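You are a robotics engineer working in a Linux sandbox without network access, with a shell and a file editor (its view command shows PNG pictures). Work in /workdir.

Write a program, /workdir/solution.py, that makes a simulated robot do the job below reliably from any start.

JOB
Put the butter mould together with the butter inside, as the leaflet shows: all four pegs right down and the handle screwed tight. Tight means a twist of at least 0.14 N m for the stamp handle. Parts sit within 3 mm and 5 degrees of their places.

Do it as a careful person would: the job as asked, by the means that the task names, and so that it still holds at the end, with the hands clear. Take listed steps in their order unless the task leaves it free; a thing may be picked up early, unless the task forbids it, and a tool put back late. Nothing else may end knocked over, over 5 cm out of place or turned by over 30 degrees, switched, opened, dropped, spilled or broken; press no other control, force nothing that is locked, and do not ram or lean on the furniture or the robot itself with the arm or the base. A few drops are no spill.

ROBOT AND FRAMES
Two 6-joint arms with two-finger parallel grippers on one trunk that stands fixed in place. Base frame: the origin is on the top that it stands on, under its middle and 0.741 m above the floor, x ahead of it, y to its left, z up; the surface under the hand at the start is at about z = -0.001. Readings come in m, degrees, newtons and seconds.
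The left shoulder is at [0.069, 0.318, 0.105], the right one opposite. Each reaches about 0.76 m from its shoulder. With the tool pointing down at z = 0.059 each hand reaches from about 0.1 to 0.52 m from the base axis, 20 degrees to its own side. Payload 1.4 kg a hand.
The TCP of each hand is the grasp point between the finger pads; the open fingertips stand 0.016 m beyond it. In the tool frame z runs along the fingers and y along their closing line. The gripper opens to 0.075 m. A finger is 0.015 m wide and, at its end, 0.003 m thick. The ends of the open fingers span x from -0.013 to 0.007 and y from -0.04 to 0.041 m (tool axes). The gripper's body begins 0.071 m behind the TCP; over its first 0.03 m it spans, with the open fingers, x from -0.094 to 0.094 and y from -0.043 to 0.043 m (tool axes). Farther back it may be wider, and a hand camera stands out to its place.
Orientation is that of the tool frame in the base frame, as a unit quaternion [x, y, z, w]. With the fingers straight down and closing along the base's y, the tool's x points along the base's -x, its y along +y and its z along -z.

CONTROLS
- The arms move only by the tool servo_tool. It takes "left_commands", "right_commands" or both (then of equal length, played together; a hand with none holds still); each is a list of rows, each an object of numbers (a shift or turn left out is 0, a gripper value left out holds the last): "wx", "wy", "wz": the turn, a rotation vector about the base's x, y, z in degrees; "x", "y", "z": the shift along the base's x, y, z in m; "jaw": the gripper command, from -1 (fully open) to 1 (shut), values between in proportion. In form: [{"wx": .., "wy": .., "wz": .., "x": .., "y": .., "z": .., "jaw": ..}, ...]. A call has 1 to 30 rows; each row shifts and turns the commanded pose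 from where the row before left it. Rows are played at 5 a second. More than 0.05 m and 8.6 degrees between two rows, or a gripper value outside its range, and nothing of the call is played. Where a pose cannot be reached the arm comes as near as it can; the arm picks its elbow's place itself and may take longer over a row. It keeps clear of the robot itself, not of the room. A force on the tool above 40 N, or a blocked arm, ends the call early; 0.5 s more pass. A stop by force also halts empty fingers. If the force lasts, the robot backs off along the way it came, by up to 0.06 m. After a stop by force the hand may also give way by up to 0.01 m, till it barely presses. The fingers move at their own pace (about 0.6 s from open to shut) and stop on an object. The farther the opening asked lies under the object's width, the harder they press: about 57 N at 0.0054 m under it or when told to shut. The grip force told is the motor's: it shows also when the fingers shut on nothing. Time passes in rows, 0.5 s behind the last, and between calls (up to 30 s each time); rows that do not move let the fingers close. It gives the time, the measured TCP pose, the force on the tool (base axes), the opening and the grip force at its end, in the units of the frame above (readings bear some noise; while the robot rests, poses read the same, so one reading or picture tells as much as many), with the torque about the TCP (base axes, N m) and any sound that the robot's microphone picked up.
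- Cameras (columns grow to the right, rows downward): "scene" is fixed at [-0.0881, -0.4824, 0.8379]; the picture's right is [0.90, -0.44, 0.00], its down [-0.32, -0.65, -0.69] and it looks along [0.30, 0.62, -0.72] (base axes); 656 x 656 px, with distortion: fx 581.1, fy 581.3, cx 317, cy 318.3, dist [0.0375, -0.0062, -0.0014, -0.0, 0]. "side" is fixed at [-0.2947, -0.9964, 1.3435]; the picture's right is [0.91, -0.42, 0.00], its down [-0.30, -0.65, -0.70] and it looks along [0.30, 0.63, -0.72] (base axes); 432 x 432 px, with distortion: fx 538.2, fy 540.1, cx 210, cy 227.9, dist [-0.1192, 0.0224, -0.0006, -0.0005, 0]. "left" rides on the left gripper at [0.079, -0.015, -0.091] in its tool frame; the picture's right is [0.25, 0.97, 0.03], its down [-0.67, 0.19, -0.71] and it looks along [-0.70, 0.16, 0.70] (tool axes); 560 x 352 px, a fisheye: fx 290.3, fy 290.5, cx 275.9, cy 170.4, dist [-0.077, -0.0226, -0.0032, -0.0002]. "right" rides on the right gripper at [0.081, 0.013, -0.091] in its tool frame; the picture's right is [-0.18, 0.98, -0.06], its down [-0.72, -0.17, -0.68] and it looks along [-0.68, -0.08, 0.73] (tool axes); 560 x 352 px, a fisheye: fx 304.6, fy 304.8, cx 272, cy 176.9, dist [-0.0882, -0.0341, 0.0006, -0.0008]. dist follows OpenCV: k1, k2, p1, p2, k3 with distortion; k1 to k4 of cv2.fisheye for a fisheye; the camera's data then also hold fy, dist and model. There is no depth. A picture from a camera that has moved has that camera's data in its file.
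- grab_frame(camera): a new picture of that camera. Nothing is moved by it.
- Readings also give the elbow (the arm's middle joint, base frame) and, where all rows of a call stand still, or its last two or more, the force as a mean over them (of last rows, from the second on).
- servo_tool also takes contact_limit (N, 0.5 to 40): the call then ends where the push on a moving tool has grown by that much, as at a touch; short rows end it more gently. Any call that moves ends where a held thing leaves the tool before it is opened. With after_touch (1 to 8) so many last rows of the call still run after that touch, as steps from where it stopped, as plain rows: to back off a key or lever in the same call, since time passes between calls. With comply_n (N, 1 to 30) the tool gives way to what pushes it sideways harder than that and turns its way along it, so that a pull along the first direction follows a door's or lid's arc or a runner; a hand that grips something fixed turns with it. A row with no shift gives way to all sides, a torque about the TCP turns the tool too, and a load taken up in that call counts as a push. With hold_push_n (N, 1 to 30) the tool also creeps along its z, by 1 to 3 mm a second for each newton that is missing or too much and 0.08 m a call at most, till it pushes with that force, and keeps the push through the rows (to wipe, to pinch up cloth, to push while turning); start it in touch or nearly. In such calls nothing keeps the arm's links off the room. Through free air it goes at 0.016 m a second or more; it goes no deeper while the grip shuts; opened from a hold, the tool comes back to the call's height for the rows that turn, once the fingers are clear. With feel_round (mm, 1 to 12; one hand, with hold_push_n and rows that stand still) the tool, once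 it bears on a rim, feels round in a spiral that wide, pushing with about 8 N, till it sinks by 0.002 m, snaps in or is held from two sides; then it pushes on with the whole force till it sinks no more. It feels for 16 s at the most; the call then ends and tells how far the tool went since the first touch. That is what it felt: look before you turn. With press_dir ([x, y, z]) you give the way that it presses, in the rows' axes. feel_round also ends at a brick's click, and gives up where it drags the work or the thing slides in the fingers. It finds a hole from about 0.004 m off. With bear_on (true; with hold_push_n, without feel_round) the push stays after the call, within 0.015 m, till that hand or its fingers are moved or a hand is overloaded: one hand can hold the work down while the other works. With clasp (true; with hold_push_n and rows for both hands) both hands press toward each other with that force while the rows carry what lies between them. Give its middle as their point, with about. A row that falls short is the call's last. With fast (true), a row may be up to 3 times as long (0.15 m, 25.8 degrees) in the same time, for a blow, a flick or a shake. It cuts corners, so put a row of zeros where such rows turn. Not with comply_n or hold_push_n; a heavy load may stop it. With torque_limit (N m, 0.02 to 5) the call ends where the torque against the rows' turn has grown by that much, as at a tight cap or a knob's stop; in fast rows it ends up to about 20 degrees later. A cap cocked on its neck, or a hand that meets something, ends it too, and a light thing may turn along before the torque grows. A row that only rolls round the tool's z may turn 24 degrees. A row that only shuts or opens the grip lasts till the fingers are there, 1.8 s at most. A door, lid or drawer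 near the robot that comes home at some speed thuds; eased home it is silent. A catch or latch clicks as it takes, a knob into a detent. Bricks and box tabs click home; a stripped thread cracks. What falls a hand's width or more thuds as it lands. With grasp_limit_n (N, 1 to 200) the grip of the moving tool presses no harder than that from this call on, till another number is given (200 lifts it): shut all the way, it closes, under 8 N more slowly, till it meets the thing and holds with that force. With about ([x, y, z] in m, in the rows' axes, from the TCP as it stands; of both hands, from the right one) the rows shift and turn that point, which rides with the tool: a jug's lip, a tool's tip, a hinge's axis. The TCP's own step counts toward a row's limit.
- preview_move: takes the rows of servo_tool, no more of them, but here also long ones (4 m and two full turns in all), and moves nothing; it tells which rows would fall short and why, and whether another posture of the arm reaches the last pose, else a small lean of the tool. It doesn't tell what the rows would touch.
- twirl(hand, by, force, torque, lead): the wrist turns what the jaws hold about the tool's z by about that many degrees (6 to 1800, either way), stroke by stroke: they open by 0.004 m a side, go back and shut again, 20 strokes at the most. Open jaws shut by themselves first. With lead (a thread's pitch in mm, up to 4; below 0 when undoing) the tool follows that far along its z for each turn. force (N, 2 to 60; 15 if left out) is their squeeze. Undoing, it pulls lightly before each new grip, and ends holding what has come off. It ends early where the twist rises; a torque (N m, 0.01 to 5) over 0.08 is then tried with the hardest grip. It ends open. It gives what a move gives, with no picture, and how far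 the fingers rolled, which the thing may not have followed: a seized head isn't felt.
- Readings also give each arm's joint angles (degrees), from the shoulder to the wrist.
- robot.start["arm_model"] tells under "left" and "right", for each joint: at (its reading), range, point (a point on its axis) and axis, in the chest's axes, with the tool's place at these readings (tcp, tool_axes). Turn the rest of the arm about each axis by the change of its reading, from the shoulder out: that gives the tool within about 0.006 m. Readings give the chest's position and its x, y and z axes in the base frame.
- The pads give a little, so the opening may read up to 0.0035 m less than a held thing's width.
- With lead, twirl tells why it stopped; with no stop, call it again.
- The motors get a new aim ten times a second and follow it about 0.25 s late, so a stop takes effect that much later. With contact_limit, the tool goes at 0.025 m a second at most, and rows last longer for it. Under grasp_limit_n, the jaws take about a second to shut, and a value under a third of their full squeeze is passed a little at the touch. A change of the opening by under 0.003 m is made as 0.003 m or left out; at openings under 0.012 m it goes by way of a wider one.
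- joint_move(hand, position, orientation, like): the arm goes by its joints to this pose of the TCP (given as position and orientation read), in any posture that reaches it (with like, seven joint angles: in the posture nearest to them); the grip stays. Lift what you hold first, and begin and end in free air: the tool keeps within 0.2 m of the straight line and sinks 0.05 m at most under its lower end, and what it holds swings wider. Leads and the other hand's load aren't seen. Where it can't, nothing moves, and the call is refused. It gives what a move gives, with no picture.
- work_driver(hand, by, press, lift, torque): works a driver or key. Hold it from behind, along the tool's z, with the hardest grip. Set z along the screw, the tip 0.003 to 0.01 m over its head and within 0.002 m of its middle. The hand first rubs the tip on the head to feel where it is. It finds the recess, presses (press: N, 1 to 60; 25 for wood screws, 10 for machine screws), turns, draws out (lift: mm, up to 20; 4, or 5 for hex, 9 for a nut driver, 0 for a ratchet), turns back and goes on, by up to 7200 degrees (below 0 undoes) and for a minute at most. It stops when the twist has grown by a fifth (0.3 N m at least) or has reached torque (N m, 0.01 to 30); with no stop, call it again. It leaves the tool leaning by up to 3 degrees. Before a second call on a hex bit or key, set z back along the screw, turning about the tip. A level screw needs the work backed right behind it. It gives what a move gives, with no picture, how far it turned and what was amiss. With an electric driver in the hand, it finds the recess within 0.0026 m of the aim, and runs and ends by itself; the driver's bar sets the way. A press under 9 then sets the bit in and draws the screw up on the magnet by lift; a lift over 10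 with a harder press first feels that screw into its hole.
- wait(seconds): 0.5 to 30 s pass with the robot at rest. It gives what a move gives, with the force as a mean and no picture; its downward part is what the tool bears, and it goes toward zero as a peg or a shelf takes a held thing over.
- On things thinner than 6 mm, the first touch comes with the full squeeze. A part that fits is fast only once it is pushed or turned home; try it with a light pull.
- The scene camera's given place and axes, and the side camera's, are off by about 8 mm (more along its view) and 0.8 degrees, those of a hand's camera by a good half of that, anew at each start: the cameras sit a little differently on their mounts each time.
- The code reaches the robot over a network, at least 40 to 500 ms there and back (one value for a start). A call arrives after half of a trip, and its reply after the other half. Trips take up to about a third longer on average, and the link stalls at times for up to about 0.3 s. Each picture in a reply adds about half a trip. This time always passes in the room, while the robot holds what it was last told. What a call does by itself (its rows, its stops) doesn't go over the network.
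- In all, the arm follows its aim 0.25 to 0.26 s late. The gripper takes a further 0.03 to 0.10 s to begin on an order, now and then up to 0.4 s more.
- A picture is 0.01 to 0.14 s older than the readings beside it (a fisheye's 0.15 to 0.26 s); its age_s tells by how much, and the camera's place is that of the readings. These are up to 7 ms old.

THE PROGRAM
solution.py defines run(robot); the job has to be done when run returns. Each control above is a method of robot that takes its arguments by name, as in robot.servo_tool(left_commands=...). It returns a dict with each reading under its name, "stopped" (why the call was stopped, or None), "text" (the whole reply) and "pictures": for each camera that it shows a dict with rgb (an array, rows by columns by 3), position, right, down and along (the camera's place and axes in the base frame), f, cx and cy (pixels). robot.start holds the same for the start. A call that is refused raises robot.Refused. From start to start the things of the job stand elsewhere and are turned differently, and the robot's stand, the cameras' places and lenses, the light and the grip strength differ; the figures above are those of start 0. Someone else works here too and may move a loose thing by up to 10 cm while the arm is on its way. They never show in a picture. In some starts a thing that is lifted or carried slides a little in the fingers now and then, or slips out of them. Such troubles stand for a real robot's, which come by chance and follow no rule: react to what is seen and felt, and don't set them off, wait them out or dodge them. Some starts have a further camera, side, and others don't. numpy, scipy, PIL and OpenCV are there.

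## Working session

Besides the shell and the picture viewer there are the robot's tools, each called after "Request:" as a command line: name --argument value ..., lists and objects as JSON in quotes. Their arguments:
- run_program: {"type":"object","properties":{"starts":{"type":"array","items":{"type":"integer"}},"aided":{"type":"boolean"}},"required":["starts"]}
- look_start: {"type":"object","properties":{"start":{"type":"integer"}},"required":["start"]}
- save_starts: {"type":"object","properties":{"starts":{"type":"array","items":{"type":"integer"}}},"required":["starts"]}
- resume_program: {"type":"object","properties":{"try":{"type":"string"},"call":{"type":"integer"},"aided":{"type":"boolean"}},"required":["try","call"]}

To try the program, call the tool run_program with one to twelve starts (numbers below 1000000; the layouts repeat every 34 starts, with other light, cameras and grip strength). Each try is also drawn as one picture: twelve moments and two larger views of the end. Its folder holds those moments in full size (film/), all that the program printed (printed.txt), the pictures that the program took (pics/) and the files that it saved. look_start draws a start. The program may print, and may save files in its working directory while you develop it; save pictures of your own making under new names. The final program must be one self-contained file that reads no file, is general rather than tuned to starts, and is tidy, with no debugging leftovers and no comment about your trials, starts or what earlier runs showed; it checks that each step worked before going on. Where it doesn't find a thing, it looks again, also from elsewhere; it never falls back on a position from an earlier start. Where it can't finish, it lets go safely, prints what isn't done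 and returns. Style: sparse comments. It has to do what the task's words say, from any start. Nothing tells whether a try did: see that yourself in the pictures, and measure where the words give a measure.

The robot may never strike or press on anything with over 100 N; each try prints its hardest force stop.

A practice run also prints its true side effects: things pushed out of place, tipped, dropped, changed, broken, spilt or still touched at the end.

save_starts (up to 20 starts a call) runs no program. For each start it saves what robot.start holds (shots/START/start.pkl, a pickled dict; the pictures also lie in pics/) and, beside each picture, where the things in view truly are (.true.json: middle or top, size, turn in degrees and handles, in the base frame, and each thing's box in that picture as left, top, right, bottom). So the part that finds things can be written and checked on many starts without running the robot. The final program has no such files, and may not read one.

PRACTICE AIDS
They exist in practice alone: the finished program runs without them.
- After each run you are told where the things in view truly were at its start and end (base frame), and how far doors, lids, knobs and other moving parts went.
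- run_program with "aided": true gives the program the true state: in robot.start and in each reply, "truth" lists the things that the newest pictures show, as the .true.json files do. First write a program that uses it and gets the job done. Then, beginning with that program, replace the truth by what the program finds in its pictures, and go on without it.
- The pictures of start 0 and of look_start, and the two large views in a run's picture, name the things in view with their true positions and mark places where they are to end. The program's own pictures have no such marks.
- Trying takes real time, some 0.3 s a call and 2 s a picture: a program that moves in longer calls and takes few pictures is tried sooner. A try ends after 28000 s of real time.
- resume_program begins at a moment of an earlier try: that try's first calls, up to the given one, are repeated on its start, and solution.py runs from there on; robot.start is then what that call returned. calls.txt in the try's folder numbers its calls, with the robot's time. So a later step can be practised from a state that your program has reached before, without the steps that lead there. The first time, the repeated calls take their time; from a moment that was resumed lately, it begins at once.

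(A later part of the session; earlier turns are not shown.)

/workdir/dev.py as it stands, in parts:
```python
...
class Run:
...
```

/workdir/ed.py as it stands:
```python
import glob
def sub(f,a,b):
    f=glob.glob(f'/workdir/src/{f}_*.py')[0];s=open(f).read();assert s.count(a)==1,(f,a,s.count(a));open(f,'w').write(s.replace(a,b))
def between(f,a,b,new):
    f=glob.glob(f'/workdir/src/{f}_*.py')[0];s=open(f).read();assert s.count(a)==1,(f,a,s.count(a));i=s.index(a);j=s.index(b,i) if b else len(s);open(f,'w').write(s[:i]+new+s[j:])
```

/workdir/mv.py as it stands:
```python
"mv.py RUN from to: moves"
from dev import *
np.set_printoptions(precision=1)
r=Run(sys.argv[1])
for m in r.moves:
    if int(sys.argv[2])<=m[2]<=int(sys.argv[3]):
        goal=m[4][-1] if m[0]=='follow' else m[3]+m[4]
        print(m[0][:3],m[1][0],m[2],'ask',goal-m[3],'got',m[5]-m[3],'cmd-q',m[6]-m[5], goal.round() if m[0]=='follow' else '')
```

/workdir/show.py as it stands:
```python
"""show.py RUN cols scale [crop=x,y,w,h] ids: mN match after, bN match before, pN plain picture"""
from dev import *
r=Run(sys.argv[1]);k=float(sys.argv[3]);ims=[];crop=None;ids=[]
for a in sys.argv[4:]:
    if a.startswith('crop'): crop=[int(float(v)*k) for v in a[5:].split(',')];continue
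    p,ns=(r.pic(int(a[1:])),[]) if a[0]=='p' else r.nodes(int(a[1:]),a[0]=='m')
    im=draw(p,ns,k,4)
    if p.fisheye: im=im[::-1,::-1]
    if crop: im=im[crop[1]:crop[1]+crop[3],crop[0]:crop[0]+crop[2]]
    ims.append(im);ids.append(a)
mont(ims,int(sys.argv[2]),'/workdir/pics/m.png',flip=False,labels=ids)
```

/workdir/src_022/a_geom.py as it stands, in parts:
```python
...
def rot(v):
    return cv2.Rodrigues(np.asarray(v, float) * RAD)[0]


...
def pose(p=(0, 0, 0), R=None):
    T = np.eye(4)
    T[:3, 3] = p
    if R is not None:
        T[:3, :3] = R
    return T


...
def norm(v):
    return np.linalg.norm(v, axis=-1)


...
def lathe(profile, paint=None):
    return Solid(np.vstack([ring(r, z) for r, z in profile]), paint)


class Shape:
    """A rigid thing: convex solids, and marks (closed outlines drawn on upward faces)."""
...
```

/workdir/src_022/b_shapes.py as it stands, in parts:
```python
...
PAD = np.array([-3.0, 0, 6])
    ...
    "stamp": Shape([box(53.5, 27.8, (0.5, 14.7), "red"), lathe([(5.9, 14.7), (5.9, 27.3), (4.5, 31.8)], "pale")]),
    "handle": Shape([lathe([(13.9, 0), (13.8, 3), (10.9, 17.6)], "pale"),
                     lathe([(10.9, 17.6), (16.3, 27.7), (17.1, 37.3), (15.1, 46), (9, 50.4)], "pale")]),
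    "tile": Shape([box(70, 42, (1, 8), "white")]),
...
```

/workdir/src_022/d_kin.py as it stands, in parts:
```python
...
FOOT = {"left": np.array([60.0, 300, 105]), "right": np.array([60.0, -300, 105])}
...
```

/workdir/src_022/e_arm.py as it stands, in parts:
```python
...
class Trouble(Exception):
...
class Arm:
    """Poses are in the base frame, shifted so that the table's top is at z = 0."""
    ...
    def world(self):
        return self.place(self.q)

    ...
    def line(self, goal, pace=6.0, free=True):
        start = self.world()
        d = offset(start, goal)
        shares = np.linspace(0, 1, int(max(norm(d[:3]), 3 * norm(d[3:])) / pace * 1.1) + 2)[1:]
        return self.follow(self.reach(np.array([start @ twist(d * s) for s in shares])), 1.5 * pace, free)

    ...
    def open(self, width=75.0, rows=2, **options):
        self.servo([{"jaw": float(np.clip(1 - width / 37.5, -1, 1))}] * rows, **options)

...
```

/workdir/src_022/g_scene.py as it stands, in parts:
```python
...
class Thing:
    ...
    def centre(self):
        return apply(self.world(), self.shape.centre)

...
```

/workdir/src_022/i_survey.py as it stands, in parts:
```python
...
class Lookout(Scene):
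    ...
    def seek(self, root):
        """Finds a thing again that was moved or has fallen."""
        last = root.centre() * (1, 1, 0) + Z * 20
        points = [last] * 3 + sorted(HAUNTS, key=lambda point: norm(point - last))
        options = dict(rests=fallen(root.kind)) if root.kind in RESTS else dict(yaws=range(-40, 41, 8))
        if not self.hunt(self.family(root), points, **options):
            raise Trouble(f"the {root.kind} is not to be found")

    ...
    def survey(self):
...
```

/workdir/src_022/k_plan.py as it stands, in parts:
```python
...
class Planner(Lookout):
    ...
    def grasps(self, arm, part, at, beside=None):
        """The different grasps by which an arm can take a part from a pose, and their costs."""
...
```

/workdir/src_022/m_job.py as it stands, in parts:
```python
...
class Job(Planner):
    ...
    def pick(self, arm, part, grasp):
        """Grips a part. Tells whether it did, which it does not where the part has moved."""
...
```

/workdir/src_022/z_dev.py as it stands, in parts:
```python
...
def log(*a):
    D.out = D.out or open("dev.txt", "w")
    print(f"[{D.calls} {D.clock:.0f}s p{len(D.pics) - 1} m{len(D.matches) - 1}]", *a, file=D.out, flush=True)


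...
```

View /workdir/pics/m.png

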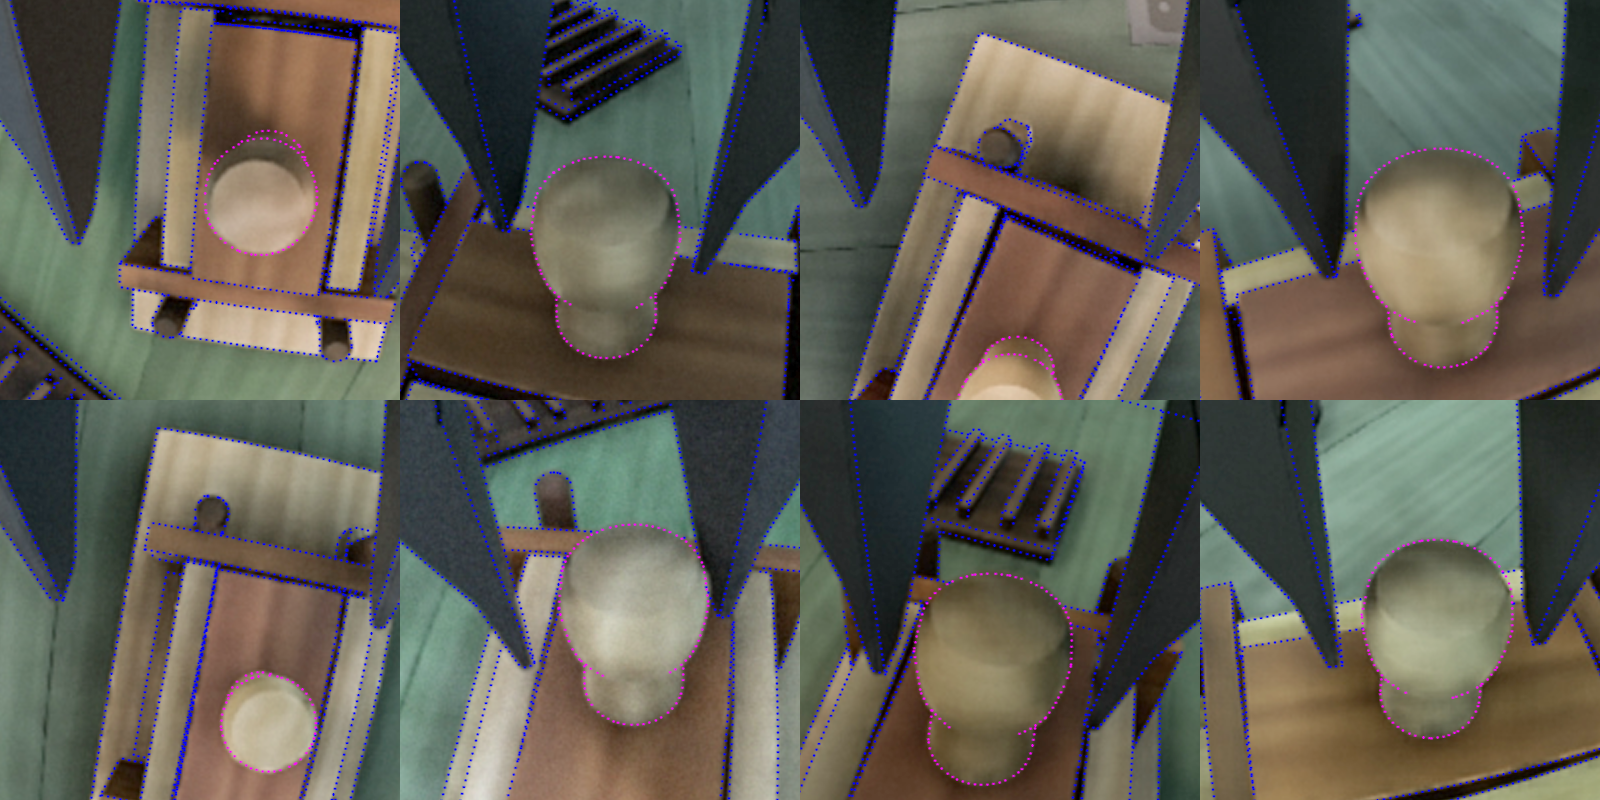

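```bash
cd /workdir && cat > t51.py <<'E'
from dev import *
r=Run('022_start31')
for p in (101,102,103):
    print([u for u in r.pics[p]['truth'] if u['name']=='butter block'])
for f in r.forces:
    if 411<=f[0]<=424: print(f[0],f[2],f[4])
E
python3 t51.py; python3 mv.py 022_start31 411 422
```

```text
[{'name': 'butter block', 'centre': [0.465, -0.267, 0.013], 'size': [0.104, 0.052, 0.044], 'yaw': -59.0, 'tilt': 0, 'foot_top_z': [-0.009, 0.035]}]
[{'name': 'butter block', 'centre': [0.465, -0.267, 0.013], 'size': [0.104, 0.052, 0.044], 'yaw': -59.0, 'tilt': 0, 'foot_top_z': [-0.009, 0.035]}]
[{'name': 'butter block', 'centre': [0.465, -0.266, 0.013], 'size': [0.104, 0.052, 0.044], 'yaw': -59.0, 'tilt': 0, 'foot_top_z': [-0.009, 0.035]}]
412 [0.3, -0.1, 2.4] [0.04, 0.03, 0.09]
414 [0.3, -0.4, 1.7] [0.07, 0.07, 0.05]
415 [-0.3, 0.4, 2.3] [-0.03, 0.02, 0.02]
416 [-2.5, 0.0, 0.2] [-0.08, 0.02, 0.03]
417 [-0.6, 0.7, 1.1] [0.03, 0.0, -0.04]
418 [-2.8, -0.9, 1.3] [0.0, 0.01, 0.02]
419 [-2.7, -0.5, 0.9] [-0.04, 0.0, -0.06]
420 [-3.1, 0.2, 1.0] [-0.05, -0.06, -0.01]
421 [-3.8, -0.6, 0.3] [-0.05, -0.02, -0.02]
422 [-3.8, -0.2, 0.1] [-0.02, -0.03, -0.02]
423 [-4.4, 0.2, 0.5] [-0.01, -0.01, -0.02]
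424 [-2.8, -0.4, 0.7] [-0.04, -0.04, -0.02]
fol r 412 ask [ 0.3  0.6  4.2 -4.5 -0.3 -0.1] got [ 0.3  0.3  4.3 -4.4 -0.5 -0.5] cmd-q [ 0.6  1.3  0.8 -0.9 -0.6 -0.3] [  3.  31. -13. -25.  -7. -67.]
fol r 415 ask [ 0.1  1.4  5.7 -7.1  0.1  0.1] got [ 0.   1.1  5.7 -6.8  0.1  0. ] cmd-q [ 0.1  1.3  1.  -1.   0.9  0.1] [  3.  32.  -7. -32.  -7. -67.]
ste r 416 ask [ 0.   0.3  0.   0.   0.2 -0.4] got [ 0.  -0.   0.1 -0.1  0.4 -0.8] cmd-q [ 0.1  1.4 -0.1  0.1  0.6 -0.2] 
ste r 417 ask [ 0.   0.2  0.   0.  -0.2  0.3] got [ 0.   0.1 -0.1  0.1 -0.4  0.6] cmd-q [ 0.1  1.4  0.1 -0.1 -0.7  0.6] 
ste r 418 ask [ 0.   0.2  0.   0.   0.  -0.2] got [ 0.   0.  -0.   0.1 -0.1 -0.5] cmd-q [-0.   1.4  0.  -0.1  0.  -0.3] 
ste r 419 ask [0.  0.2 0.  0.  0.2 0.3] got [ 0.   0.2 -0.1  0.1  0.2  0.2] cmd-q [ 0.1  1.2  0.1 -0.1  0.8  1. ] 
```

```bash
cd /workdir && cat > t51.py <<'E'
from dev import *
r=Run('022_start31')
last=None
for p,d in enumerate(r.pics[:108]):
    b=[(u['centre'],u['yaw'],u['size']) for u in d['truth'] or [] if u['name']=='butter block']
    if b and b!=last: print(p,b);last=b
E
python3 t51.py; grep -E "find butter" runs/022_start31/dev.txt | head -3; python3 show.py 022_start31 2 1.4 p101 p102 p103 p106; for d in runs/0{15,16,17,18,19,20,21}*; do echo $d $(grep -h " soft " $d/dev.txt | head -6| awk '{printf "%.1f/%s ", $6,$7}'); done | awk 'NF>1'
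```

```text
0 [([0.465, -0.267, 0.013], -59.0, [0.104, 0.052, 0.044])]
103 [([0.465, -0.266, 0.013], -59.0, [0.104, 0.052, 0.044])]
107 [([0.466, -0.266, 0.013], -59.0, [0.104, 0.052, 0.044])]
[80 246s p30 m141] find butter True 0.91+0.93 [ 468.5 -266.4   24.2] right err [-3.5 -0.6 -2.2]
[82 254s p31 m144] find butter True 1.02+0.96 [ 465.8 -267.2   24.1] right err [-0.8  0.2 -2.1]
[435 884s p103 m375] find butter True 0.87+0.90 [ 468.8 -266.8   18.6] right err [-3.8  0.8  3.4]
runs/015_start0 49.4/6.2
runs/015_start10 49.6/5.8
runs/015_start11 49.1/6.6
runs/015_start14 49.9/3.4 49.2/6.3
runs/015_start3 49.4/5.6
runs/015_start4 49.5/5.8
runs/015_start5 49.9/5.4
runs/015_start7 49.5/6.1
runs/015_start8 49.3/6.0
runs/016_start16 49.8/4.7
runs/016_start17 49.4/5.6
runs/016_start18 49.3/6.1
runs/016_start24 49.2/6.3
runs/016_start29 49.8/4.8
runs/016_start30 57.8/5.0 56.8/5.2 57.1/6.0 53.8/4.6 57.1/3.6 57.1/3.9
runs/016_start6 49.9/4.0 49.9/3.9 49.9/3.3 49.9/4.1
runs/018_start13 50.0/3.4 50.0/3.7 50.0/4.3
runs/018_start15 49.2/6.9
runs/018_start16 49.4/5.9
runs/018_start22 49.4/6.1
runs/018_start30 58.4/5.4 57.1/8.9 50.5/3.4 50.2/4.5
runs/018_start33 49.7/4.6
runs/018_start6 49.4/5.9 49.7/4.6
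runs/019_start1 49.8/4.1
runs/019_start17 49.8/3.8 49.8/4.5
runs/019_start2 49.3/5.8
runs/019_start20 49.4/5.3 49.8/4.9
runs/019_start24 49.2/6.5
runs/019_start26 49.9/4.6
runs/019_start3 49.9/4.3
runs/019_start4 50.0/4.9
runs/019_start7 49.2/0.1 49.2/0.2 49.2/0.0 46.7/2.9 46.5/3.8 50.6/0.0
runs/019_start8 49.5/5.8 49.5/5.7
runs/019_start9 49.9/4.7
```

View /workdir/pics/m.png

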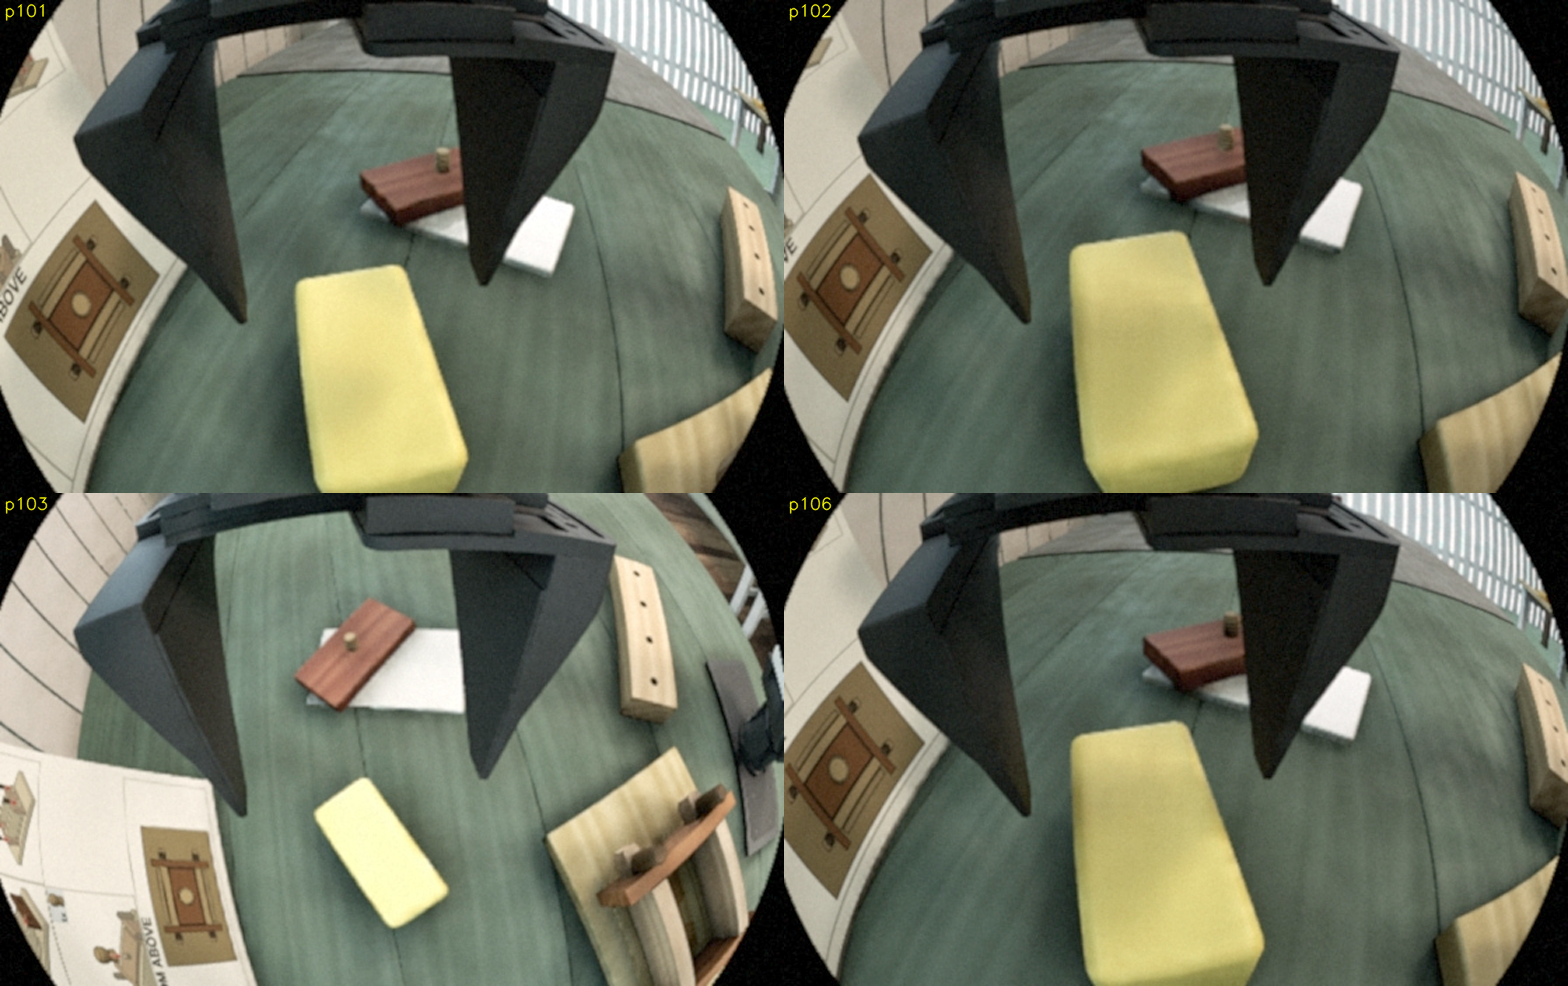

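```bash
cd /workdir && cat x10.py x11.py build.py; for d in runs/020* runs/021*; do echo $d; tail -n 12 $d/dev.txt | cut -c1-260; done | head -90
```

```text
def experiment(robot):
    job = Job(robot)
    job.survey()
    butter = next(t for t in job.things if t.kind == "butter")

    def soft(arm, width):
        arm.line(arm.world() @ pose(PAD, rot(X * 3)) @ pose(-PAD))
        plans = [("1full", [(1, 0, 2), (3, 0, 2), (5, 0, 2)], 14), ("2b", [(2, 49.3, 2), (5, 0, 2)], 14), ("2full", [(2, 0, 2), (5, 0, 2)], 14),
                 ("3.5b", [(3.5, 49.3, 2)], 14), ("5b", [(5, 49.3, 4)], 14), ("5full", [(5, 0, 2)], 6), ("ramp", [(f, 0, 2) for f in (1, 3, 5, 6, 7, 8, 9, 10, 11, 12, 13, 14, 16, 18, 20, 5)], 1)]
        for name, stages, n in plans:
            for k in range(n):
                arm.open(60, 1)
                out = []
                for f, w, rows in stages:
                    t = D.clock
                    arm.open(w, rows, grasp_limit_n=f)
                    out.append("%.1f/%.1f/%.1f" % (arm.width, arm.squeeze, D.clock - t))
                log("G", name, k, *out)
                if arm.width < 47.8 or arm.width < 49.6 and arm.squeeze < 1:
                    raise Trouble("broken")
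        raise Trouble("done")
    Arm.grip_softly = soft
    _, grasp, arm = min(((c, g, a) for a in job.tuned for g, c in zip(*job.grasps(a, butter, butter.T))), key=lambda o: o[0] + norm(FOOT[o[2].hand] - butter.centre()) / 100)
    for _ in range(4):
        try:
            job.pick(arm, butter, grasp)
        except Lost:
            job.seek(butter)
        except Trouble as e:
            log(e)
            break
    arm.open()


def experiment(robot):
    job = Job(robot)
    job.survey()
    butter = next(t for t in job.things if t.kind == "butter")

    def true():
        u = next(u for u in robot.grab_frame(camera=arm.hand)["truth"] if u["name"] == "butter block")
        return apply(inv(arm.world()), np.array(u["centre"]) * 1000 - Z * D.z), u["tilt"]

    def soft(arm, width):
        home = arm.world()
        for target in (49.3, 49.8, 50.3, 50.8, 51.3):
            arm.open(target + 12, 1)
            arm.open(target, 3, grasp_limit_n=5)
            out = ["%.1f/%.1f" % (arm.width, arm.squeeze), true()]
            arm.load = 2.2
            arm.line(pose(Z * 20) @ home, 4, False)
            arm.follow([arm.q + (8, 0, 0, 0, 0, 10), arm.q], 22)
            out += ["%.1f/%.1f" % (arm.width, arm.squeeze), true()]
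            arm.line(home, 4, False)
            arm.load = 0
            arm.open(64)
            arm.settle(home, (1.2, 0.7, 1.2, 1, 1.5, 1), PAD, home[:3, :3], 3)
            log("G lift", target, *out)
        for roll, n in ((0, 30), (4, 15), (-4, 15), (8, 12), (-8, 12), (12, 8), (-12, 8)):
            arm.open(66)
            arm.line(home @ pose(PAD, rot(X * roll)) @ pose(-PAD))
            out, bad = [], 0
            for k in range(n):
                arm.open(64, 1)
                arm.open(49.3, 3, grasp_limit_n=5)
                out.append("%.1f/%.0f" % (arm.width, arm.squeeze))
                bad = (bad + 1) * (arm.width < 49.6 and arm.squeeze < 1)
                if bad == 2:
                    break
            log("G roll", roll, *out)
            if bad == 2:
                raise Trouble("broken")
        raise Trouble("done")
    Arm.grip_softly = soft
    _, grasp, arm = min(((c, g, a) for a in job.tuned for g, c in zip(*job.grasps(a, butter, butter.T))), key=lambda o: o[0] + norm(FOOT[o[2].hand] - butter.centre()) / 100)
    for _ in range(4):
        try:
            job.pick(arm, butter, grasp)
        except Lost:
            job.seek(butter)
        except Trouble as e:
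            log(e)
            break
    arm.open()
"""build.py [final] | [resume RUN CALL] [exp FILE]"""
import sys,glob,pickle
a=sys.argv[1:]
parts=sorted(f for f in glob.glob('/workdir/src/?_*.py'))
if 'final' in a:
    s=''.join(open(f).read() for f in parts if 'z_dev' not in f)
    s=''.join(l for l in s.splitlines(True) if '#DEV' not in l)
else:
    s=''.join(open(f).read() for f in parts)
    if 'resume' in a:
        run,call=a[a.index('resume')+1],int(a[a.index('resume')+2])
        s+=f"RESUME = {pickle.dumps((call,pickle.load(open(f'/workdir/runs/{run}/log.pkl','rb'))['states'][call]))!r}\n"
    if 'exp' in a: s+=open(a[a.index('exp')+1]).read()
compile(s,'solution.py','exec')
open('/workdir/solution.py','w').write(s);print(len(s.splitlines()),'lines')
runs/020_start2
[91 302s p32 m160] find handle True 0.97+0.82 [419.8 389.9  16.2] left err [ 0.2 -0.9 -0.2]
[94 316s p33 m166] find handle True 0.93+0.92 [419.6 388.5  18.1] left err [ 0.4  0.5 -2.1]
[97 326s p34 m167] look 0.92 slack [-0.  -0.1 -0.7  0.   0.1  0. ] | butter 0.92/122 [-3.6 -2.   3.   0.8  3.5 -0.3]
[97 326s p34 m167] part 0.92/122 err [-0.   2.1 -0.9]
[99 329s p35 m168] look 0.94 slack [-0.5  0.3  0.1 -0.1 -0.  -0.1] | butter 0.94/126 [ 0.5  0.4 -0.   0.3 -0.2  0.2]
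[99 329s p35 m168] part 0.94/126 err [ 0.3  1.7 -0.8]
[107 341s p35 m168] G 1full 0 50.7/4.0/1.8 50.7/3.7/1.1 50.7/3.6/1.2
[111 346s p35 m168] G 1full 1 50.4/4.1/1.8 50.4/4.1/1.2 50.4/4.7/1.1
[115 352s p35 m168] G 1full 2 51.0/2.9/1.8 51.0/2.6/1.1 45.9/1.8/1.7
[115 352s p35 m168] broken
[117 354s p36 m168] VERDICT side 265.2/57, side 225.0/57, piece 361.9/33, piece 321.9/33, peg 174.1/0, peg 210.4/0, peg 250.8/0, block 242.0/76, stamp 314.7/21, handle 256.7/85
[117 354s p36 m168] END cpu 62
runs/020_start20
[90 303s p32 m155] find stamp True 0.86+0.92 [493.1   9.4  17.1] left err [-2.1 -1.4 -1.1]
[90 303s p32 m167] find handle True 0.86+0.81 [396.2 139.4  15.9] right err [0.8 9.6 0.1]
[92 311s p33 m173] find handle True 0.68+0.90 [396.9 148.4  18.5] left err [ 0.1  0.6 -2.5]
[95 321s p34 m174] look 0.97 slack [-0.  -0.  -0.1  0.  -0.   0. ] | butter 0.97/130 [ 0.3 -0.8  0.3 -0.5 -0.1 -0.1]
[95 321s p34 m174] part 0.97/130 err [-1.   1.2 -2.7]
[97 323s p35 m175] look 0.97 slack [ 0.1  0.  -0.1 -0.   0.  -0. ] | butter 0.97/140 [-0.1  0.1  0.   0.1 -0.1  0.1]
[97 323s p35 m175] part 0.97/140 err [-0.8  1.2 -2.7]
[105 336s p35 m175] G 1full 0 50.9/4.2/1.8 50.9/4.1/1.2 50.9/4.0/1.2
[109 343s p35 m175] G 1full 1 50.2/20.0/1.6 44.8/16.7/1.9 45.2/7.6/1.3
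[109 343s p35 m175] broken
[111 344s p36 m175] VERDICT side 315.5/9, side 352.0/8, piece 215.2/82, piece 250.5/82, peg 194.0/0, peg 238.2/0, peg 282.2/0, peg 326.1/0, block 457.1/72, stamp 352.7/59, handle 230.8/85
[111 344s p36 m175] END cpu 65
runs/020_start3
[88 265s p33 m171] find handle True 0.98+0.92 [431.  200.5  18.9] left err [ 0.  -1.5 -2.9]
[91 275s p34 m172] look 0.92 slack [ 0.  -0.2 -1.  -0.   0.   0. ] | butter 0.92/106 [-4.  -1.7  3.6  2.4 -0.  -0.1]
[91 275s p34 m172] part 0.92/106 err [-1.3  4.4 -1.6]
[93 279s p35 m173] look 0.92 slack [-0.3  2.1  0.5 -0.2  0.  -0.1] | butter 0.92/115 [ 0.1  2.  -0.5 -0.1  0.8  0.1]
[93 279s p35 m173] part 0.92/115 err [ 0.5  3.3 -1.1]
[105 296s p35 m173] G 1full 0 50.6/3.5/1.5 50.6/3.7/1.0 50.6/3.4/0.9
[109 301s p35 m173] G 1full 1 50.4/4.3/1.5 50.4/3.8/1.0 50.4/4.6/0.9
[113 306s p35 m173] G 1full 2 50.9/3.2/1.5 50.9/3.2/1.0 48.2/6.6/1.5
[117 311s p35 m173] G 1full 3 50.9/1.3/1.5 47.5/20.9/1.5 46.8/7.1/1.4
[117 311s p35 m173] broken
[119 312s p36 m173] VERDICT side 299.1/70, side 315.1/70, piece 306.7/20, piece 316.7/20, peg 219.5/0, peg 262.7/0, peg 350.8/0, block 260.0/80, stamp 355.7/71, handle 236.2/85
[119 312s p36 m173] END cpu 60
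runs/020_start7
[112 350s p34 m173] G 1full 1 51.3/3.5/1.8 51.3/2.8/1.1 48.8/8.0/1.6
[116 355s p34 m173] G 1full 2 51.3/0.9/1.7 48.5/7.7/1.6 49.0/7.0/1.1
[120 361s p34 m173] G 1full 3 51.1/1.4/1.7 49.9/3.6/1.7 49.9/4.1/1.1
[124 366s p34 m173] G 1full 4 51.1/1.4/1.5 47.1/5.2/1.7 48.1/7.2/1.1
[128 372s p34 m173] G 1full 5 50.4/2.1/1.7 47.6/12.7/1.6 47.8/8.3/1.1
[132 377s p34 m173] G 1full 6 51.1/0.6/1.8 47.6/9.3/1.6 48.1/8.1/1.1
[136 383s p34 m173] G 1full 7 48.3/7.7/1.5 48.3/7.0/1.7 48.3/6.7/1.1
[140 388s p34 m173] G 1full 8 49.0/4.4/1.9 49.0/4.3/1.1 49.0/4.8/1.1
[144 394s p34 m173] G 1full 9 51.3/1.1/1.7 47.1/7.2/1.6 47.6/7.5/1.1
[144 394s p34 m173] broken
[146 395s p35 m173] VERDICT side 317.8/45, side 353.0/45, piece 195.2/45, piece 221.6/45, peg 204.7/0, peg 249.4/0, peg 295.2/0, peg 341.1/0, block 335.4/14, stamp 242.7/70, handle 263.4/85
[146 395s p35 m173] END cpu 64
runs/020_start8
[111 366s p35 m173] G 1full 0 51.5/2.5/1.8 51.5/2.5/1.1 49.9/6.4/1.7
[115 372s p35 m173] G 1full 1 51.5/2.6/1.7 51.5/2.7/1.3 48.8/6.7/1.7
[119 378s p35 m173] G 1full 2 51.0/1.6/1.7 48.2/6.0/1.6 48.8/6.5/1.4
[123 384s p35 m173] G 1full 3 51.0/0.7/1.7 48.2/6.7/1.8 48.4/6.5/1.1
[127 389s p35 m173] G 1full 4 49.3/4.1/1.9 49.3/4.1/1.2 49.3/4.3/1.1
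[131 394s p35 m173] G 1full 5 49.1/4.9/1.8 49.1/4.6/1.1 49.1/4.4/1.2
[135 400s p35 m173] G 1full 6 50.4/1.9/1.7 48.2/5.9/1.7 48.2/5.6/1.2
[139 405s p35 m173] G 1full 7 48.8/4.2/2.0 48.8/3.4/1.1 48.8/3.5/1.1
[143 411s p35 m173] G 1full 8 46.4/12.3/2.0 46.6/6.0/1.7 46.6/5.4/1.2
[143 411s p35 m173] broken
[145 412s p36 m173] VERDICT side 291.3/20, side 307.7/20, piece 223.2/70, piece 220.4/70, peg 177.7/0, peg 209.5/0, peg 246.0/0, peg 284.9/0, block 409.2/33, stamp 228.4/23, handle 279.1/85
[145 412s p36 m173] END cpu 67
runs/020_start9
[93 278s p34 m158] find stamp True 0.87+0.79 [ 453.4 -170.2   15.5] left err [ 1.6 -2.8  6.5]
[96 293s p35 m161] find stamp True 0.92+0.82 [ 453.  -177.2   17.3] right err [2.  4.2 4.7]
[96 293s p35 m173] find handle True 0.89+0.85 [506.3 196.2  15.4] left err [-7.3 -6.2  0.6]
[99 307s p36 m179] find handle True 0.91+0.93 [499.9 189.5  18.3] left err [-0.9  0.5 -2.3]
[101 312s p37 m180] look 0.97 slack [-0.   0.2 -0.1 -0.   0.   0. ] | butter 0.97/124 [ 0.1 -2.5  0.4 -0.3 -0.9  0.2]
[101 312s p37 m180] part 0.97/124 err [ 0.7  1.4 -1.6]
[103 315s p38 m181] look 0.97 slack [ 0.3  0.4 -0.1 -0.1  0.  -0.1] | butter 0.97/133 [ 0.2 -0.5  0.1 -0.2  0.2  0.3]
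[103 315s p38 m181] part 0.97/133 err [ 0.5  0.9 -1.7]
[112 327s p38 m181] G 1full 0 51.5/2.4/1.4 51.5/2.6/1.0 46.1/17.7/1.7
[112 327s p38 m181] broken
[114 328s p39 m181] VERDICT side 289.7/29, side 285.1/29, piece 265.3/61, piece 252.8/61, peg 114.6/0, peg 158.8/0, peg 204.6/0, peg 250.5/0, block 272.6/20, stamp 353.6/79, handle 369.8/85
[114 328s p39 m181] END cpu 72
runs/021_start2
[158 422s p45 m168] G lift 51.3 51.2/1.4 (array([-5.7, -0.4, 18.9]), 0) 51.5/2.6 (array([-5.2, -0.6, 24.5]), 2)
[172 444s p45 m168] SAYS servo_tool ['stopped in row 3 (right hand): the held thing left the tool; the commanded pose is now the measured one'] stopped in row 3 (right hand): the held thing left the tool; the commanded pose is now the measured one
[208 502s p45 m168] SAYS servo_tool ['stopped in row 3 (right hand): the held thing left the tool; the commanded pose is now the measured one'] stopped in row 3 (right hand): the held thing left the tool; the commanded pose is now the measured one
[216 516s p45 m168] SAYS servo_tool ['stopped in row 3 (right hand): the held thing left the tool; the commanded pose is now the measured one'] stopped in row 3 (right hand): the held thing left the tool; the commanded pose is now the measured one
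[220 522s p45 m168] G roll 0 50.1/4 49.6/5 49.8/4 49.8/5 49.8/5 49.3/7 50.1/4 50.1/5 50.1/5 49.8/4 49.8/5 49.8/4 49.8/4 49.8/5 49.8/4 50.1/4 49.6/6 50.1/4 50.1/5 50.1/5 50.1/4 50.1/4 50.1/4 49.3/6 49.8/6 49.8/4 49.8/4 49.3/7 50.1/4 49.6/5
[252 575s p45 m168] G roll 4 50.1/7 50.7/4 50.1/7 50.4/6 50.7/5 50.1/6 50.7/5 51.2/3 50.1/7 50.4/6 50.7/5 50.4/7 50.7/5 50.1/6 50.7/5
[284 628s p45 m168] G roll -4 50.4/7 51.0/5 50.4/7 50.4/7 50.7/6 50.4/7 50.7/6 50.4/7 50.7/6 50.4/7 50.7/6 50.4/7 51.0/4 51.5/3 50.4/7
[296 651s p45 m168] SAYS servo_tool ['stopped in row 3 (right hand): the held thing left the tool; the commanded pose is now the measured one'] stopped in row 3 (right hand): the held thing left the tool; the commanded pose is now the measured one
[298 654s p45 m168] G roll 8 52.9/3 52.6/4 52.4/4 52.4/4 49.0/0 49.0/1
[298 654s p45 m168] broken
[300 656s p46 m168] VERDICT side 265.2/57, side 225.0/57, piece 361.9/33, piece 321.9/33, peg 174.1/0, peg 210.4/0, peg 250.8/0, block 242.9/76, stamp 314.7/21, handle 256.7/85
```

```bash
cd /workdir && for d in runs/021*; do echo $d; grep -E " G |broken|done" $d/dev.txt | sed -E 's/^\[[^]]*\] //; s/array//g; s/ +/ /g' | cut -c1-230; done; grep -h "gripped" runs/019_start7/dev.txt | sed -n 9,11p
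```

```text
runs/021_start2
G lift 49.3 50.1/3.9 (([-3.2, -0.4, 20.6]), 0) 50.1/3.8 (([-3.2, -0.7, 19.9]), 1)
G lift 49.8 50.1/3.7 (([-6.3, -0.1, 17.3]), 0) 50.1/3.8 (([-6.1, 0. , 16.3]), 1)
G lift 50.3 50.7/2.5 (([-8.9, -0.9, 19.3]), 0) 50.7/2.2 (([-8. , 0.1, 19.6]), 2)
G lift 50.8 51.0/2.0 (([-7.1, -0.2, 20. ]), 0) 51.0/2.6 (([-7.2, -0.3, 22.9]), 1)
G lift 51.3 51.2/1.4 (([-5.7, -0.4, 18.9]), 0) 51.5/2.6 (([-5.2, -0.6, 24.5]), 2)
G roll 0 50.1/4 49.6/5 49.8/4 49.8/5 49.8/5 49.3/7 50.1/4 50.1/5 50.1/5 49.8/4 49.8/5 49.8/4 49.8/4 49.8/5 49.8/4 50.1/4 49.6/6 50.1/4 50.1/5 50.1/5 50.1/4 50.1/4 50.1/4 49.3/6 49.8/6 49.8/4 49.8/4 49.3/7 50.1/4 49.6/5
G roll 4 50.1/7 50.7/4 50.1/7 50.4/6 50.7/5 50.1/6 50.7/5 51.2/3 50.1/7 50.4/6 50.7/5 50.4/7 50.7/5 50.1/6 50.7/5
G roll -4 50.4/7 51.0/5 50.4/7 50.4/7 50.7/6 50.4/7 50.7/6 50.4/7 50.7/6 50.4/7 50.7/6 50.4/7 51.0/4 51.5/3 50.4/7
G roll 8 52.9/3 52.6/4 52.4/4 52.4/4 49.0/0 49.0/1
broken
runs/021_start20
G lift 49.3 49.8/4.8 (([-0.8, 2. , 21.1]), 0) 49.8/4.9 (([-1. , 1.1, 20.4]), 1)
G lift 49.8 49.4/6.4 (([-0.6, 0.6, 20.8]), 0) 49.4/5.8 (([-0.3, 0.6, 19.8]), 1)
G lift 50.3 49.8/4.8 (([-0.8, 0.5, 20.3]), 0) 49.8/4.3 (([-1.9, 0.9, 19.3]), 0)
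G lift 50.8 49.8/4.4 (([ 1.8, 0.9, 19.6]), 0) 49.8/4.3 (([ 1.5, 0.6, 19.2]), 1)
G lift 51.3 49.8/4.1 (([-0.8, 0.4, 20.7]), 0) 49.8/4.6 (([-1. , 0.4, 20. ]), 0)
G roll 0 50.2/3 49.4/6 50.2/4 49.8/4 49.8/5 49.4/6 50.2/3 50.2/4 49.8/5 49.8/4 49.8/4 49.8/5 49.8/5 49.4/5 50.2/4 49.8/4 49.4/6 50.2/4 50.2/4 49.8/4 49.4/6 50.2/4 49.8/4 49.8/5 49.8/4 49.8/4 49.8/5 49.8/4 49.8/4 49.8/5
G roll 4 50.5/6 50.5/7 50.9/6 50.5/7 50.5/7 50.9/5 50.5/6 50.5/8 49.0/16 49.8/4 50.2/5 50.2/4 50.2/4 50.2/4 50.2/4
G roll -4 49.8/4 49.8/4 49.8/4 49.8/5 49.8/4 49.8/4 49.0/6 49.8/4 49.8/3 49.8/4 49.0/6 49.8/4 49.8/5 49.8/4 49.8/4
G roll 8 50.2/21 50.5/0 48.6/1 49.0/0
broken
runs/021_start3
G lift 49.3 49.9/4.3 (([ 5.2, 2.2, 23.8]), 0) 49.9/4.1 (([ 6.4, 1.6, 23.8]), 1)
G lift 49.8 50.4/3.0 (([ 5.6, 1.9, 18.3]), 0) 50.4/2.1 (([ 6.4, 2.2, 18.8]), 0)
G lift 50.3 50.2/3.5 (([11. , 2.1, 22.5]), 0) 50.2/3.6 (([12. , 2. , 22.5]), 0)
G lift 50.8 49.9/4.6 (([15.8, 2.4, 24.1]), 0) 49.9/3.7 (([14.5, 2.5, 28.1]), 10)
G lift 51.3 49.9/4.4 (([10.4, 1.7, 17. ]), 0) 49.9/4.3 (([11.7, 1.8, 17.4]), 2)
G roll 0 50.2/5 49.9/4 49.9/4 49.9/4 49.9/5 49.2/6 49.9/4 49.9/4 49.9/4 49.9/4 49.2/6 50.2/4 49.4/5 50.2/4 49.7/5 49.9/4 49.2/6 50.2/4 49.9/5 49.9/4 49.9/4 49.9/4 49.9/4 49.9/4 49.9/4 49.9/5 49.9/5 49.9/5 49.9/5 49.9/4
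G roll 4 50.6/5 51.4/3 50.6/5 51.4/4 50.6/5 49.0/0 49.0/0
broken
runs/021_start7
G lift 49.3 49.5/6.3 (([-0.5, 2.4, 20.6]), 6) 49.5/6.4 (([-0.8, 2.8, 20.7]), 6)
G lift 49.8 49.9/5.4 (([ 0.6, 2.6, 21.3]), 6) 49.9/4.6 (([-0.2, 3. , 21.7]), 6)
G lift 50.3 50.4/4.2 (([ 2.3, 2.4, 18.3]), 6) 50.4/2.1 (([ 2.5, 2.8, 20. ]), 5)
G lift 50.8 50.4/4.5 (([ 4.7, 2.8, 19.8]), 6) 50.1/3.7 (([ 5.2, 2.6, 20.6]), 6)
G lift 51.3 50.1/4.0 (([ 6.9, 2.6, 19.5]), 6) 49.9/4.6 (([ 6.8, 1.6, 20.1]), 5)
G roll 0 48.3/11 50.1/4 50.1/4 49.9/5 49.9/4 49.9/4 49.9/4 49.9/5 49.9/5 49.9/5 49.2/6 50.1/4 49.9/4 49.9/5 49.2/7 50.1/4 50.1/4 49.5/6 50.1/4 49.5/6 49.7/5 49.2/7 49.9/4 49.9/5 49.9/4 49.5/6 49.7/5 49.9/5 49.9/5 49.9/5
G roll 4 51.1/5 50.6/6 50.6/8 51.3/4 50.8/7 50.6/8 50.1/8 50.6/7 50.4/7 49.7/10 51.3/4 50.6/6 50.4/7 50.6/6 50.4/7
G roll -4 50.4/5 50.4/5 50.4/4 50.6/5 50.4/4 49.9/7 49.7/7 49.9/6 50.1/5 50.4/5 50.4/4 50.6/4 49.9/7 50.1/5 50.4/4
G roll 8 52.2/6 52.9/4 52.9/4 52.2/6 52.9/4 52.9/4 52.9/4 52.4/6 53.1/4 52.9/4 52.9/4 52.9/5
G roll -8 49.2/0 49.5/1
broken
[410 920s p99 m292] gripped 46.5 3.8 [-0.1 -0.1 -3.8  4.1  1.8  0.1]
[439 991s p103 m306] gripped 46.2 1.9 [ 1.   1.6  2.8  1.5  1.  -0.2]
[469 1061s p107 m320] gripped 46.7 3.7 [ 3.2  1.5  1.7  4.9  4.3 -0.4]
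```

```bash
cd /workdir && cat > x12.py <<'E'


def experiment(robot):
    job = Job(robot)
    job.survey()
    butter = next(t for t in job.things if t.kind == "butter")

    def soft(arm, width):
        home = arm.world()
        for name, stages, rolls in (("S1", (56.6, 53.4, 50.2), (0, 3, -3, 5, -5, 8, -8)), ("S2", (55.8, 52.6, 49.4), (0, 3, -3, 5, -5, 8, -8)), ("D", (50.2,), (0, 3, -3, 8, -8))):
            for roll in rolls:
                arm.open(66)
                arm.line(home @ pose(PAD, rot(X * roll)) @ pose(-PAD))
                out, bad = [], 0
                for k in range(9):
                    arm.open(60, 1)
                    for w in stages:
                        arm.open(w, 2, grasp_limit_n=200)
                        if k == 0:
                            out.append("(%.1f)" % arm.width)
                    out.append("%.1f/%.0f" % (arm.width, arm.squeeze))
                    bad = (bad + 1) * (arm.width < 50.6 and arm.squeeze < 0.6)
                    if bad == 2:
                        break
                log("G", name, roll, *out)
                if bad == 2:
                    raise Trouble("broken")
        raise Trouble("done")
    Arm.grip_softly = soft
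    _, grasp, arm = min(((c, g, a) for a in job.tuned for g, c in zip(*job.grasps(a, butter, butter.T))), key=lambda o: o[0] + norm(FOOT[o[2].hand] - butter.centre()) / 100)
    for _ in range(4):
        try:
            job.pick(arm, butter, grasp)
        except Lost:
            job.seek(butter)
        except Trouble as e:
            log(e)
            break
    arm.open()
E
python3 - <<'E'
from ed import *
sub('b','''Shape([lathe([(13.9, 0), (13.8, 3), (10.9, 17.6)], "pale"),
                     lathe([(10.9, 17.6), (16.3, 27.7), (17.1, 37.3), (15.1, 46), (9, 50.4)], "pale")])''','''Shape([lathe([(14.1, 0.3), (13.8, 3), (12.6, 19.6)], "pale"),
                     lathe([(12.6, 19.6), (16.55, 27.7), (17.5, 37.3), (16, 46), (10, 50.7)], "pale")])''')
E
python3 build.py exp x12.py
```

```text
2312 lines
```

Request:
run_program --starts '[2,3,31]' --aided true

```text
start 2: the program ran to its end; ended at 482 s after 232 calls; force stops 0; side effects: bm butter broken; picture: runs/023_start2/film.png
truly, at the start (base frame, m): mould board middle [0.274, 0.203, 0.01], turned 173.0 degrees; long side middle [0.216, 0.497, 0.037], turned 50.0 degrees; long side middle [0.255, 0.463, 0.037], turned 50.0 degrees; end piece middle [0.137, 0.564, 0.037], turned 50.0 degrees; end piece middle [0.176, 0.53, 0.037], turned 50.0 degrees; peg middle [0.191, 0.004, 0.035], turned 152.0 degrees; peg middle [0.161, -0.03, 0.035], turned 64.0 degrees; peg middle [0.13, -0.065, 0.035], turned -2.0 degrees; peg middle [0.1, -0.099, 0.035], turned -95.0 degrees; butter block middle [0.35, -0.026, 0.025], turned -83.0 degrees; butter stamp middle [0.471, -0.031, 0.011], turned -166.0 degrees; stamp handle middle [0.42, 0.389, 0.011], turned 151.0 degrees; butter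 tile middle [0.351, -0.037, -0.001], turned -86.0 degrees; leaflet middle [0.705, 0.269, 0.128], turned -96.0 degrees; slotted holder middle [0.196, 0.514, 0.006], turned -130.0 degrees; peg holder middle [0.146, -0.048, 0.013], turned -131.0 degrees
truly, at the end (base frame, m): mould board middle [0.274, 0.203, 0.01], turned 173.0 degrees; long side middle [0.216, 0.497, 0.037], turned 50.0 degrees; long side middle [0.255, 0.463, 0.037], turned 50.0 degrees; end piece middle [0.137, 0.564, 0.037], turned 50.0 degrees; end piece middle [0.176, 0.53, 0.037], turned 50.0 degrees; peg middle [0.191, 0.004, 0.035], turned 152.0 degrees; peg middle [0.161, -0.03, 0.035], turned 64.0 degrees; butter block middle [0.349, -0.026, 0.025], turned -83.0 degrees; butter stamp middle [0.471, -0.031, 0.011], turned -166.0 degrees; stamp handle middle [0.42, 0.389, 0.011], turned 151.0 degrees; butter tile middle [0.351, -0.037, -0.001], turned -86.0 degrees; peg holder middle [0.146, -0.048, 0.013], turned -131.0 degrees; slotted holder middle [0.196, 0.514, 0.006], turned -130.0 degrees

start 3: the program ran to its end; ended at 410 s after 218 calls; force stops 0; side effects: bm butter broken; picture: runs/023_start3/film.png
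truly, at the start (base frame, m): mould board middle [0.235, 0.113, 0.011], turned -9.0 degrees; long side middle [0.252, 0.448, 0.038], turned 101.0 degrees; long side middle [0.303, 0.458, 0.038], turned 101.0 degrees; end piece middle [0.149, 0.428, 0.038], turned 101.0 degrees; end piece middle [0.201, 0.438, 0.038], turned 101.0 degrees; peg middle [0.207, -0.13, 0.036], turned 180.0 degrees; peg middle [0.203, -0.176, 0.036], turned -95.0 degrees; peg middle [0.2, -0.222, 0.036], turned -34.0 degrees; peg middle [0.197, -0.268, 0.036], turned -98.0 degrees; butter block middle [0.464, -0.011, 0.026], turned -109.0 degrees; butter stamp middle [0.485, 0.355, 0.012], turned 62.0 degrees; stamp handle middle [0.431, 0.199, 0.012], turned -86.0 degrees; peg holder middle [0.202, -0.199, 0.014], turned -94.0 degrees; slotted holder middle [0.226, 0.443, 0.007], turned -79.0 degrees; butter tile middle [0.448, -0.071, 0.0], turned -102.0 degrees; leaflet middle [0.651, 0.049, 0.129], turned -93.0 degrees
truly, at the end (base frame, m): mould board middle [0.235, 0.113, 0.011], turned -9.0 degrees; long side middle [0.252, 0.448, 0.038], turned 101.0 degrees; long side middle [0.303, 0.458, 0.038], turned 101.0 degrees; end piece middle [0.149, 0.428, 0.038], turned 101.0 degrees; end piece middle [0.201, 0.438, 0.038], turned 101.0 degrees; peg middle [0.207, -0.13, 0.036], turned 180.0 degrees; peg middle [0.203, -0.176, 0.036], turned -95.0 degrees; peg middle [0.2, -0.222, 0.036], turned -34.0 degrees; butter block middle [0.466, -0.012, 0.026], turned -108.0 degrees; butter stamp middle [0.485, 0.355, 0.012], turned 62.0 degrees; stamp handle middle [0.431, 0.199, 0.012], turned -86.0 degrees; butter tile middle [0.448, -0.071, 0.0], turned -102.0 degrees; leaflet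 middle [0.651, 0.049, 0.129], turned -93.0 degrees; peg holder middle [0.202, -0.199, 0.014], turned -94.0 degrees; slotted holder middle [0.226, 0.443, 0.007], turned -79.0 degrees

start 31: the program ran to its end; ended at 379 s after 194 calls; force stops 0; side effects: bm butter broken; picture: runs/023_start31/film.png
truly, at the start (base frame, m): mould board middle [0.226, -0.17, 0.006], turned -69.0 degrees; long side middle [0.343, 0.157, 0.033], turned 116.0 degrees; long side middle [0.39, 0.18, 0.033], turned 116.0 degrees; end piece middle [0.25, 0.111, 0.033], turned 116.0 degrees; end piece middle [0.297, 0.134, 0.033], turned 116.0 degrees; peg middle [0.215, -0.373, 0.031], turned -45.0 degrees; peg middle [0.201, -0.417, 0.031], turned -23.0 degrees; peg middle [0.187, -0.46, 0.031], turned -164.0 degrees; peg middle [0.172, -0.504, 0.031], turned 0.0 degrees; butter block middle [0.465, -0.267, 0.013], turned -59.0 degrees; butter stamp middle [0.479, -0.448, 0.015], turned -133.0 degrees; stamp handle middle [0.455, -0.098, 0.007], turned 52.0 degrees; butter tile middle [0.452, -0.434, -0.005], turned -11.0 degrees; slotted holder middle [0.32, 0.145, 0.002], turned -64.0 degrees; peg holder middle [0.194, -0.439, 0.009], turned -108.0 degrees; lid middle [0.695, 0.279, 0.117], turned -87.0 degrees
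truly, at the end (base frame, m): mould board middle [0.226, -0.17, 0.006], turned -69.0 degrees; long side middle [0.343, 0.157, 0.033], turned 116.0 degrees; long side middle [0.39, 0.18, 0.033], turned 116.0 degrees; end piece middle [0.25, 0.111, 0.033], turned 116.0 degrees; end piece middle [0.297, 0.134, 0.033], turned 116.0 degrees; peg middle [0.215, -0.373, 0.031], turned -45.0 degrees; peg middle [0.201, -0.417, 0.031], turned -23.0 degrees; peg middle [0.187, -0.46, 0.031], turned -164.0 degrees; peg middle [0.172, -0.504, 0.031], turned 0.0 degrees; butter block middle [0.464, -0.267, 0.013], turned -58.0 degrees; butter stamp middle [0.479, -0.448, 0.015], turned -133.0 degrees; stamp handle middle [0.455, -0.098, 0.007], turned 52.0 degrees; butter tile middle [0.452, -0.434, -0.005], turned -11.0 degrees; leaflet middle [0.675, -0.118, 0.124], turned -77.0 degrees; peg holder middle [0.194, -0.439, 0.009], turned -108.0 degrees; slotted holder middle [0.32, 0.145, 0.002], turned -64.0 degrees
```

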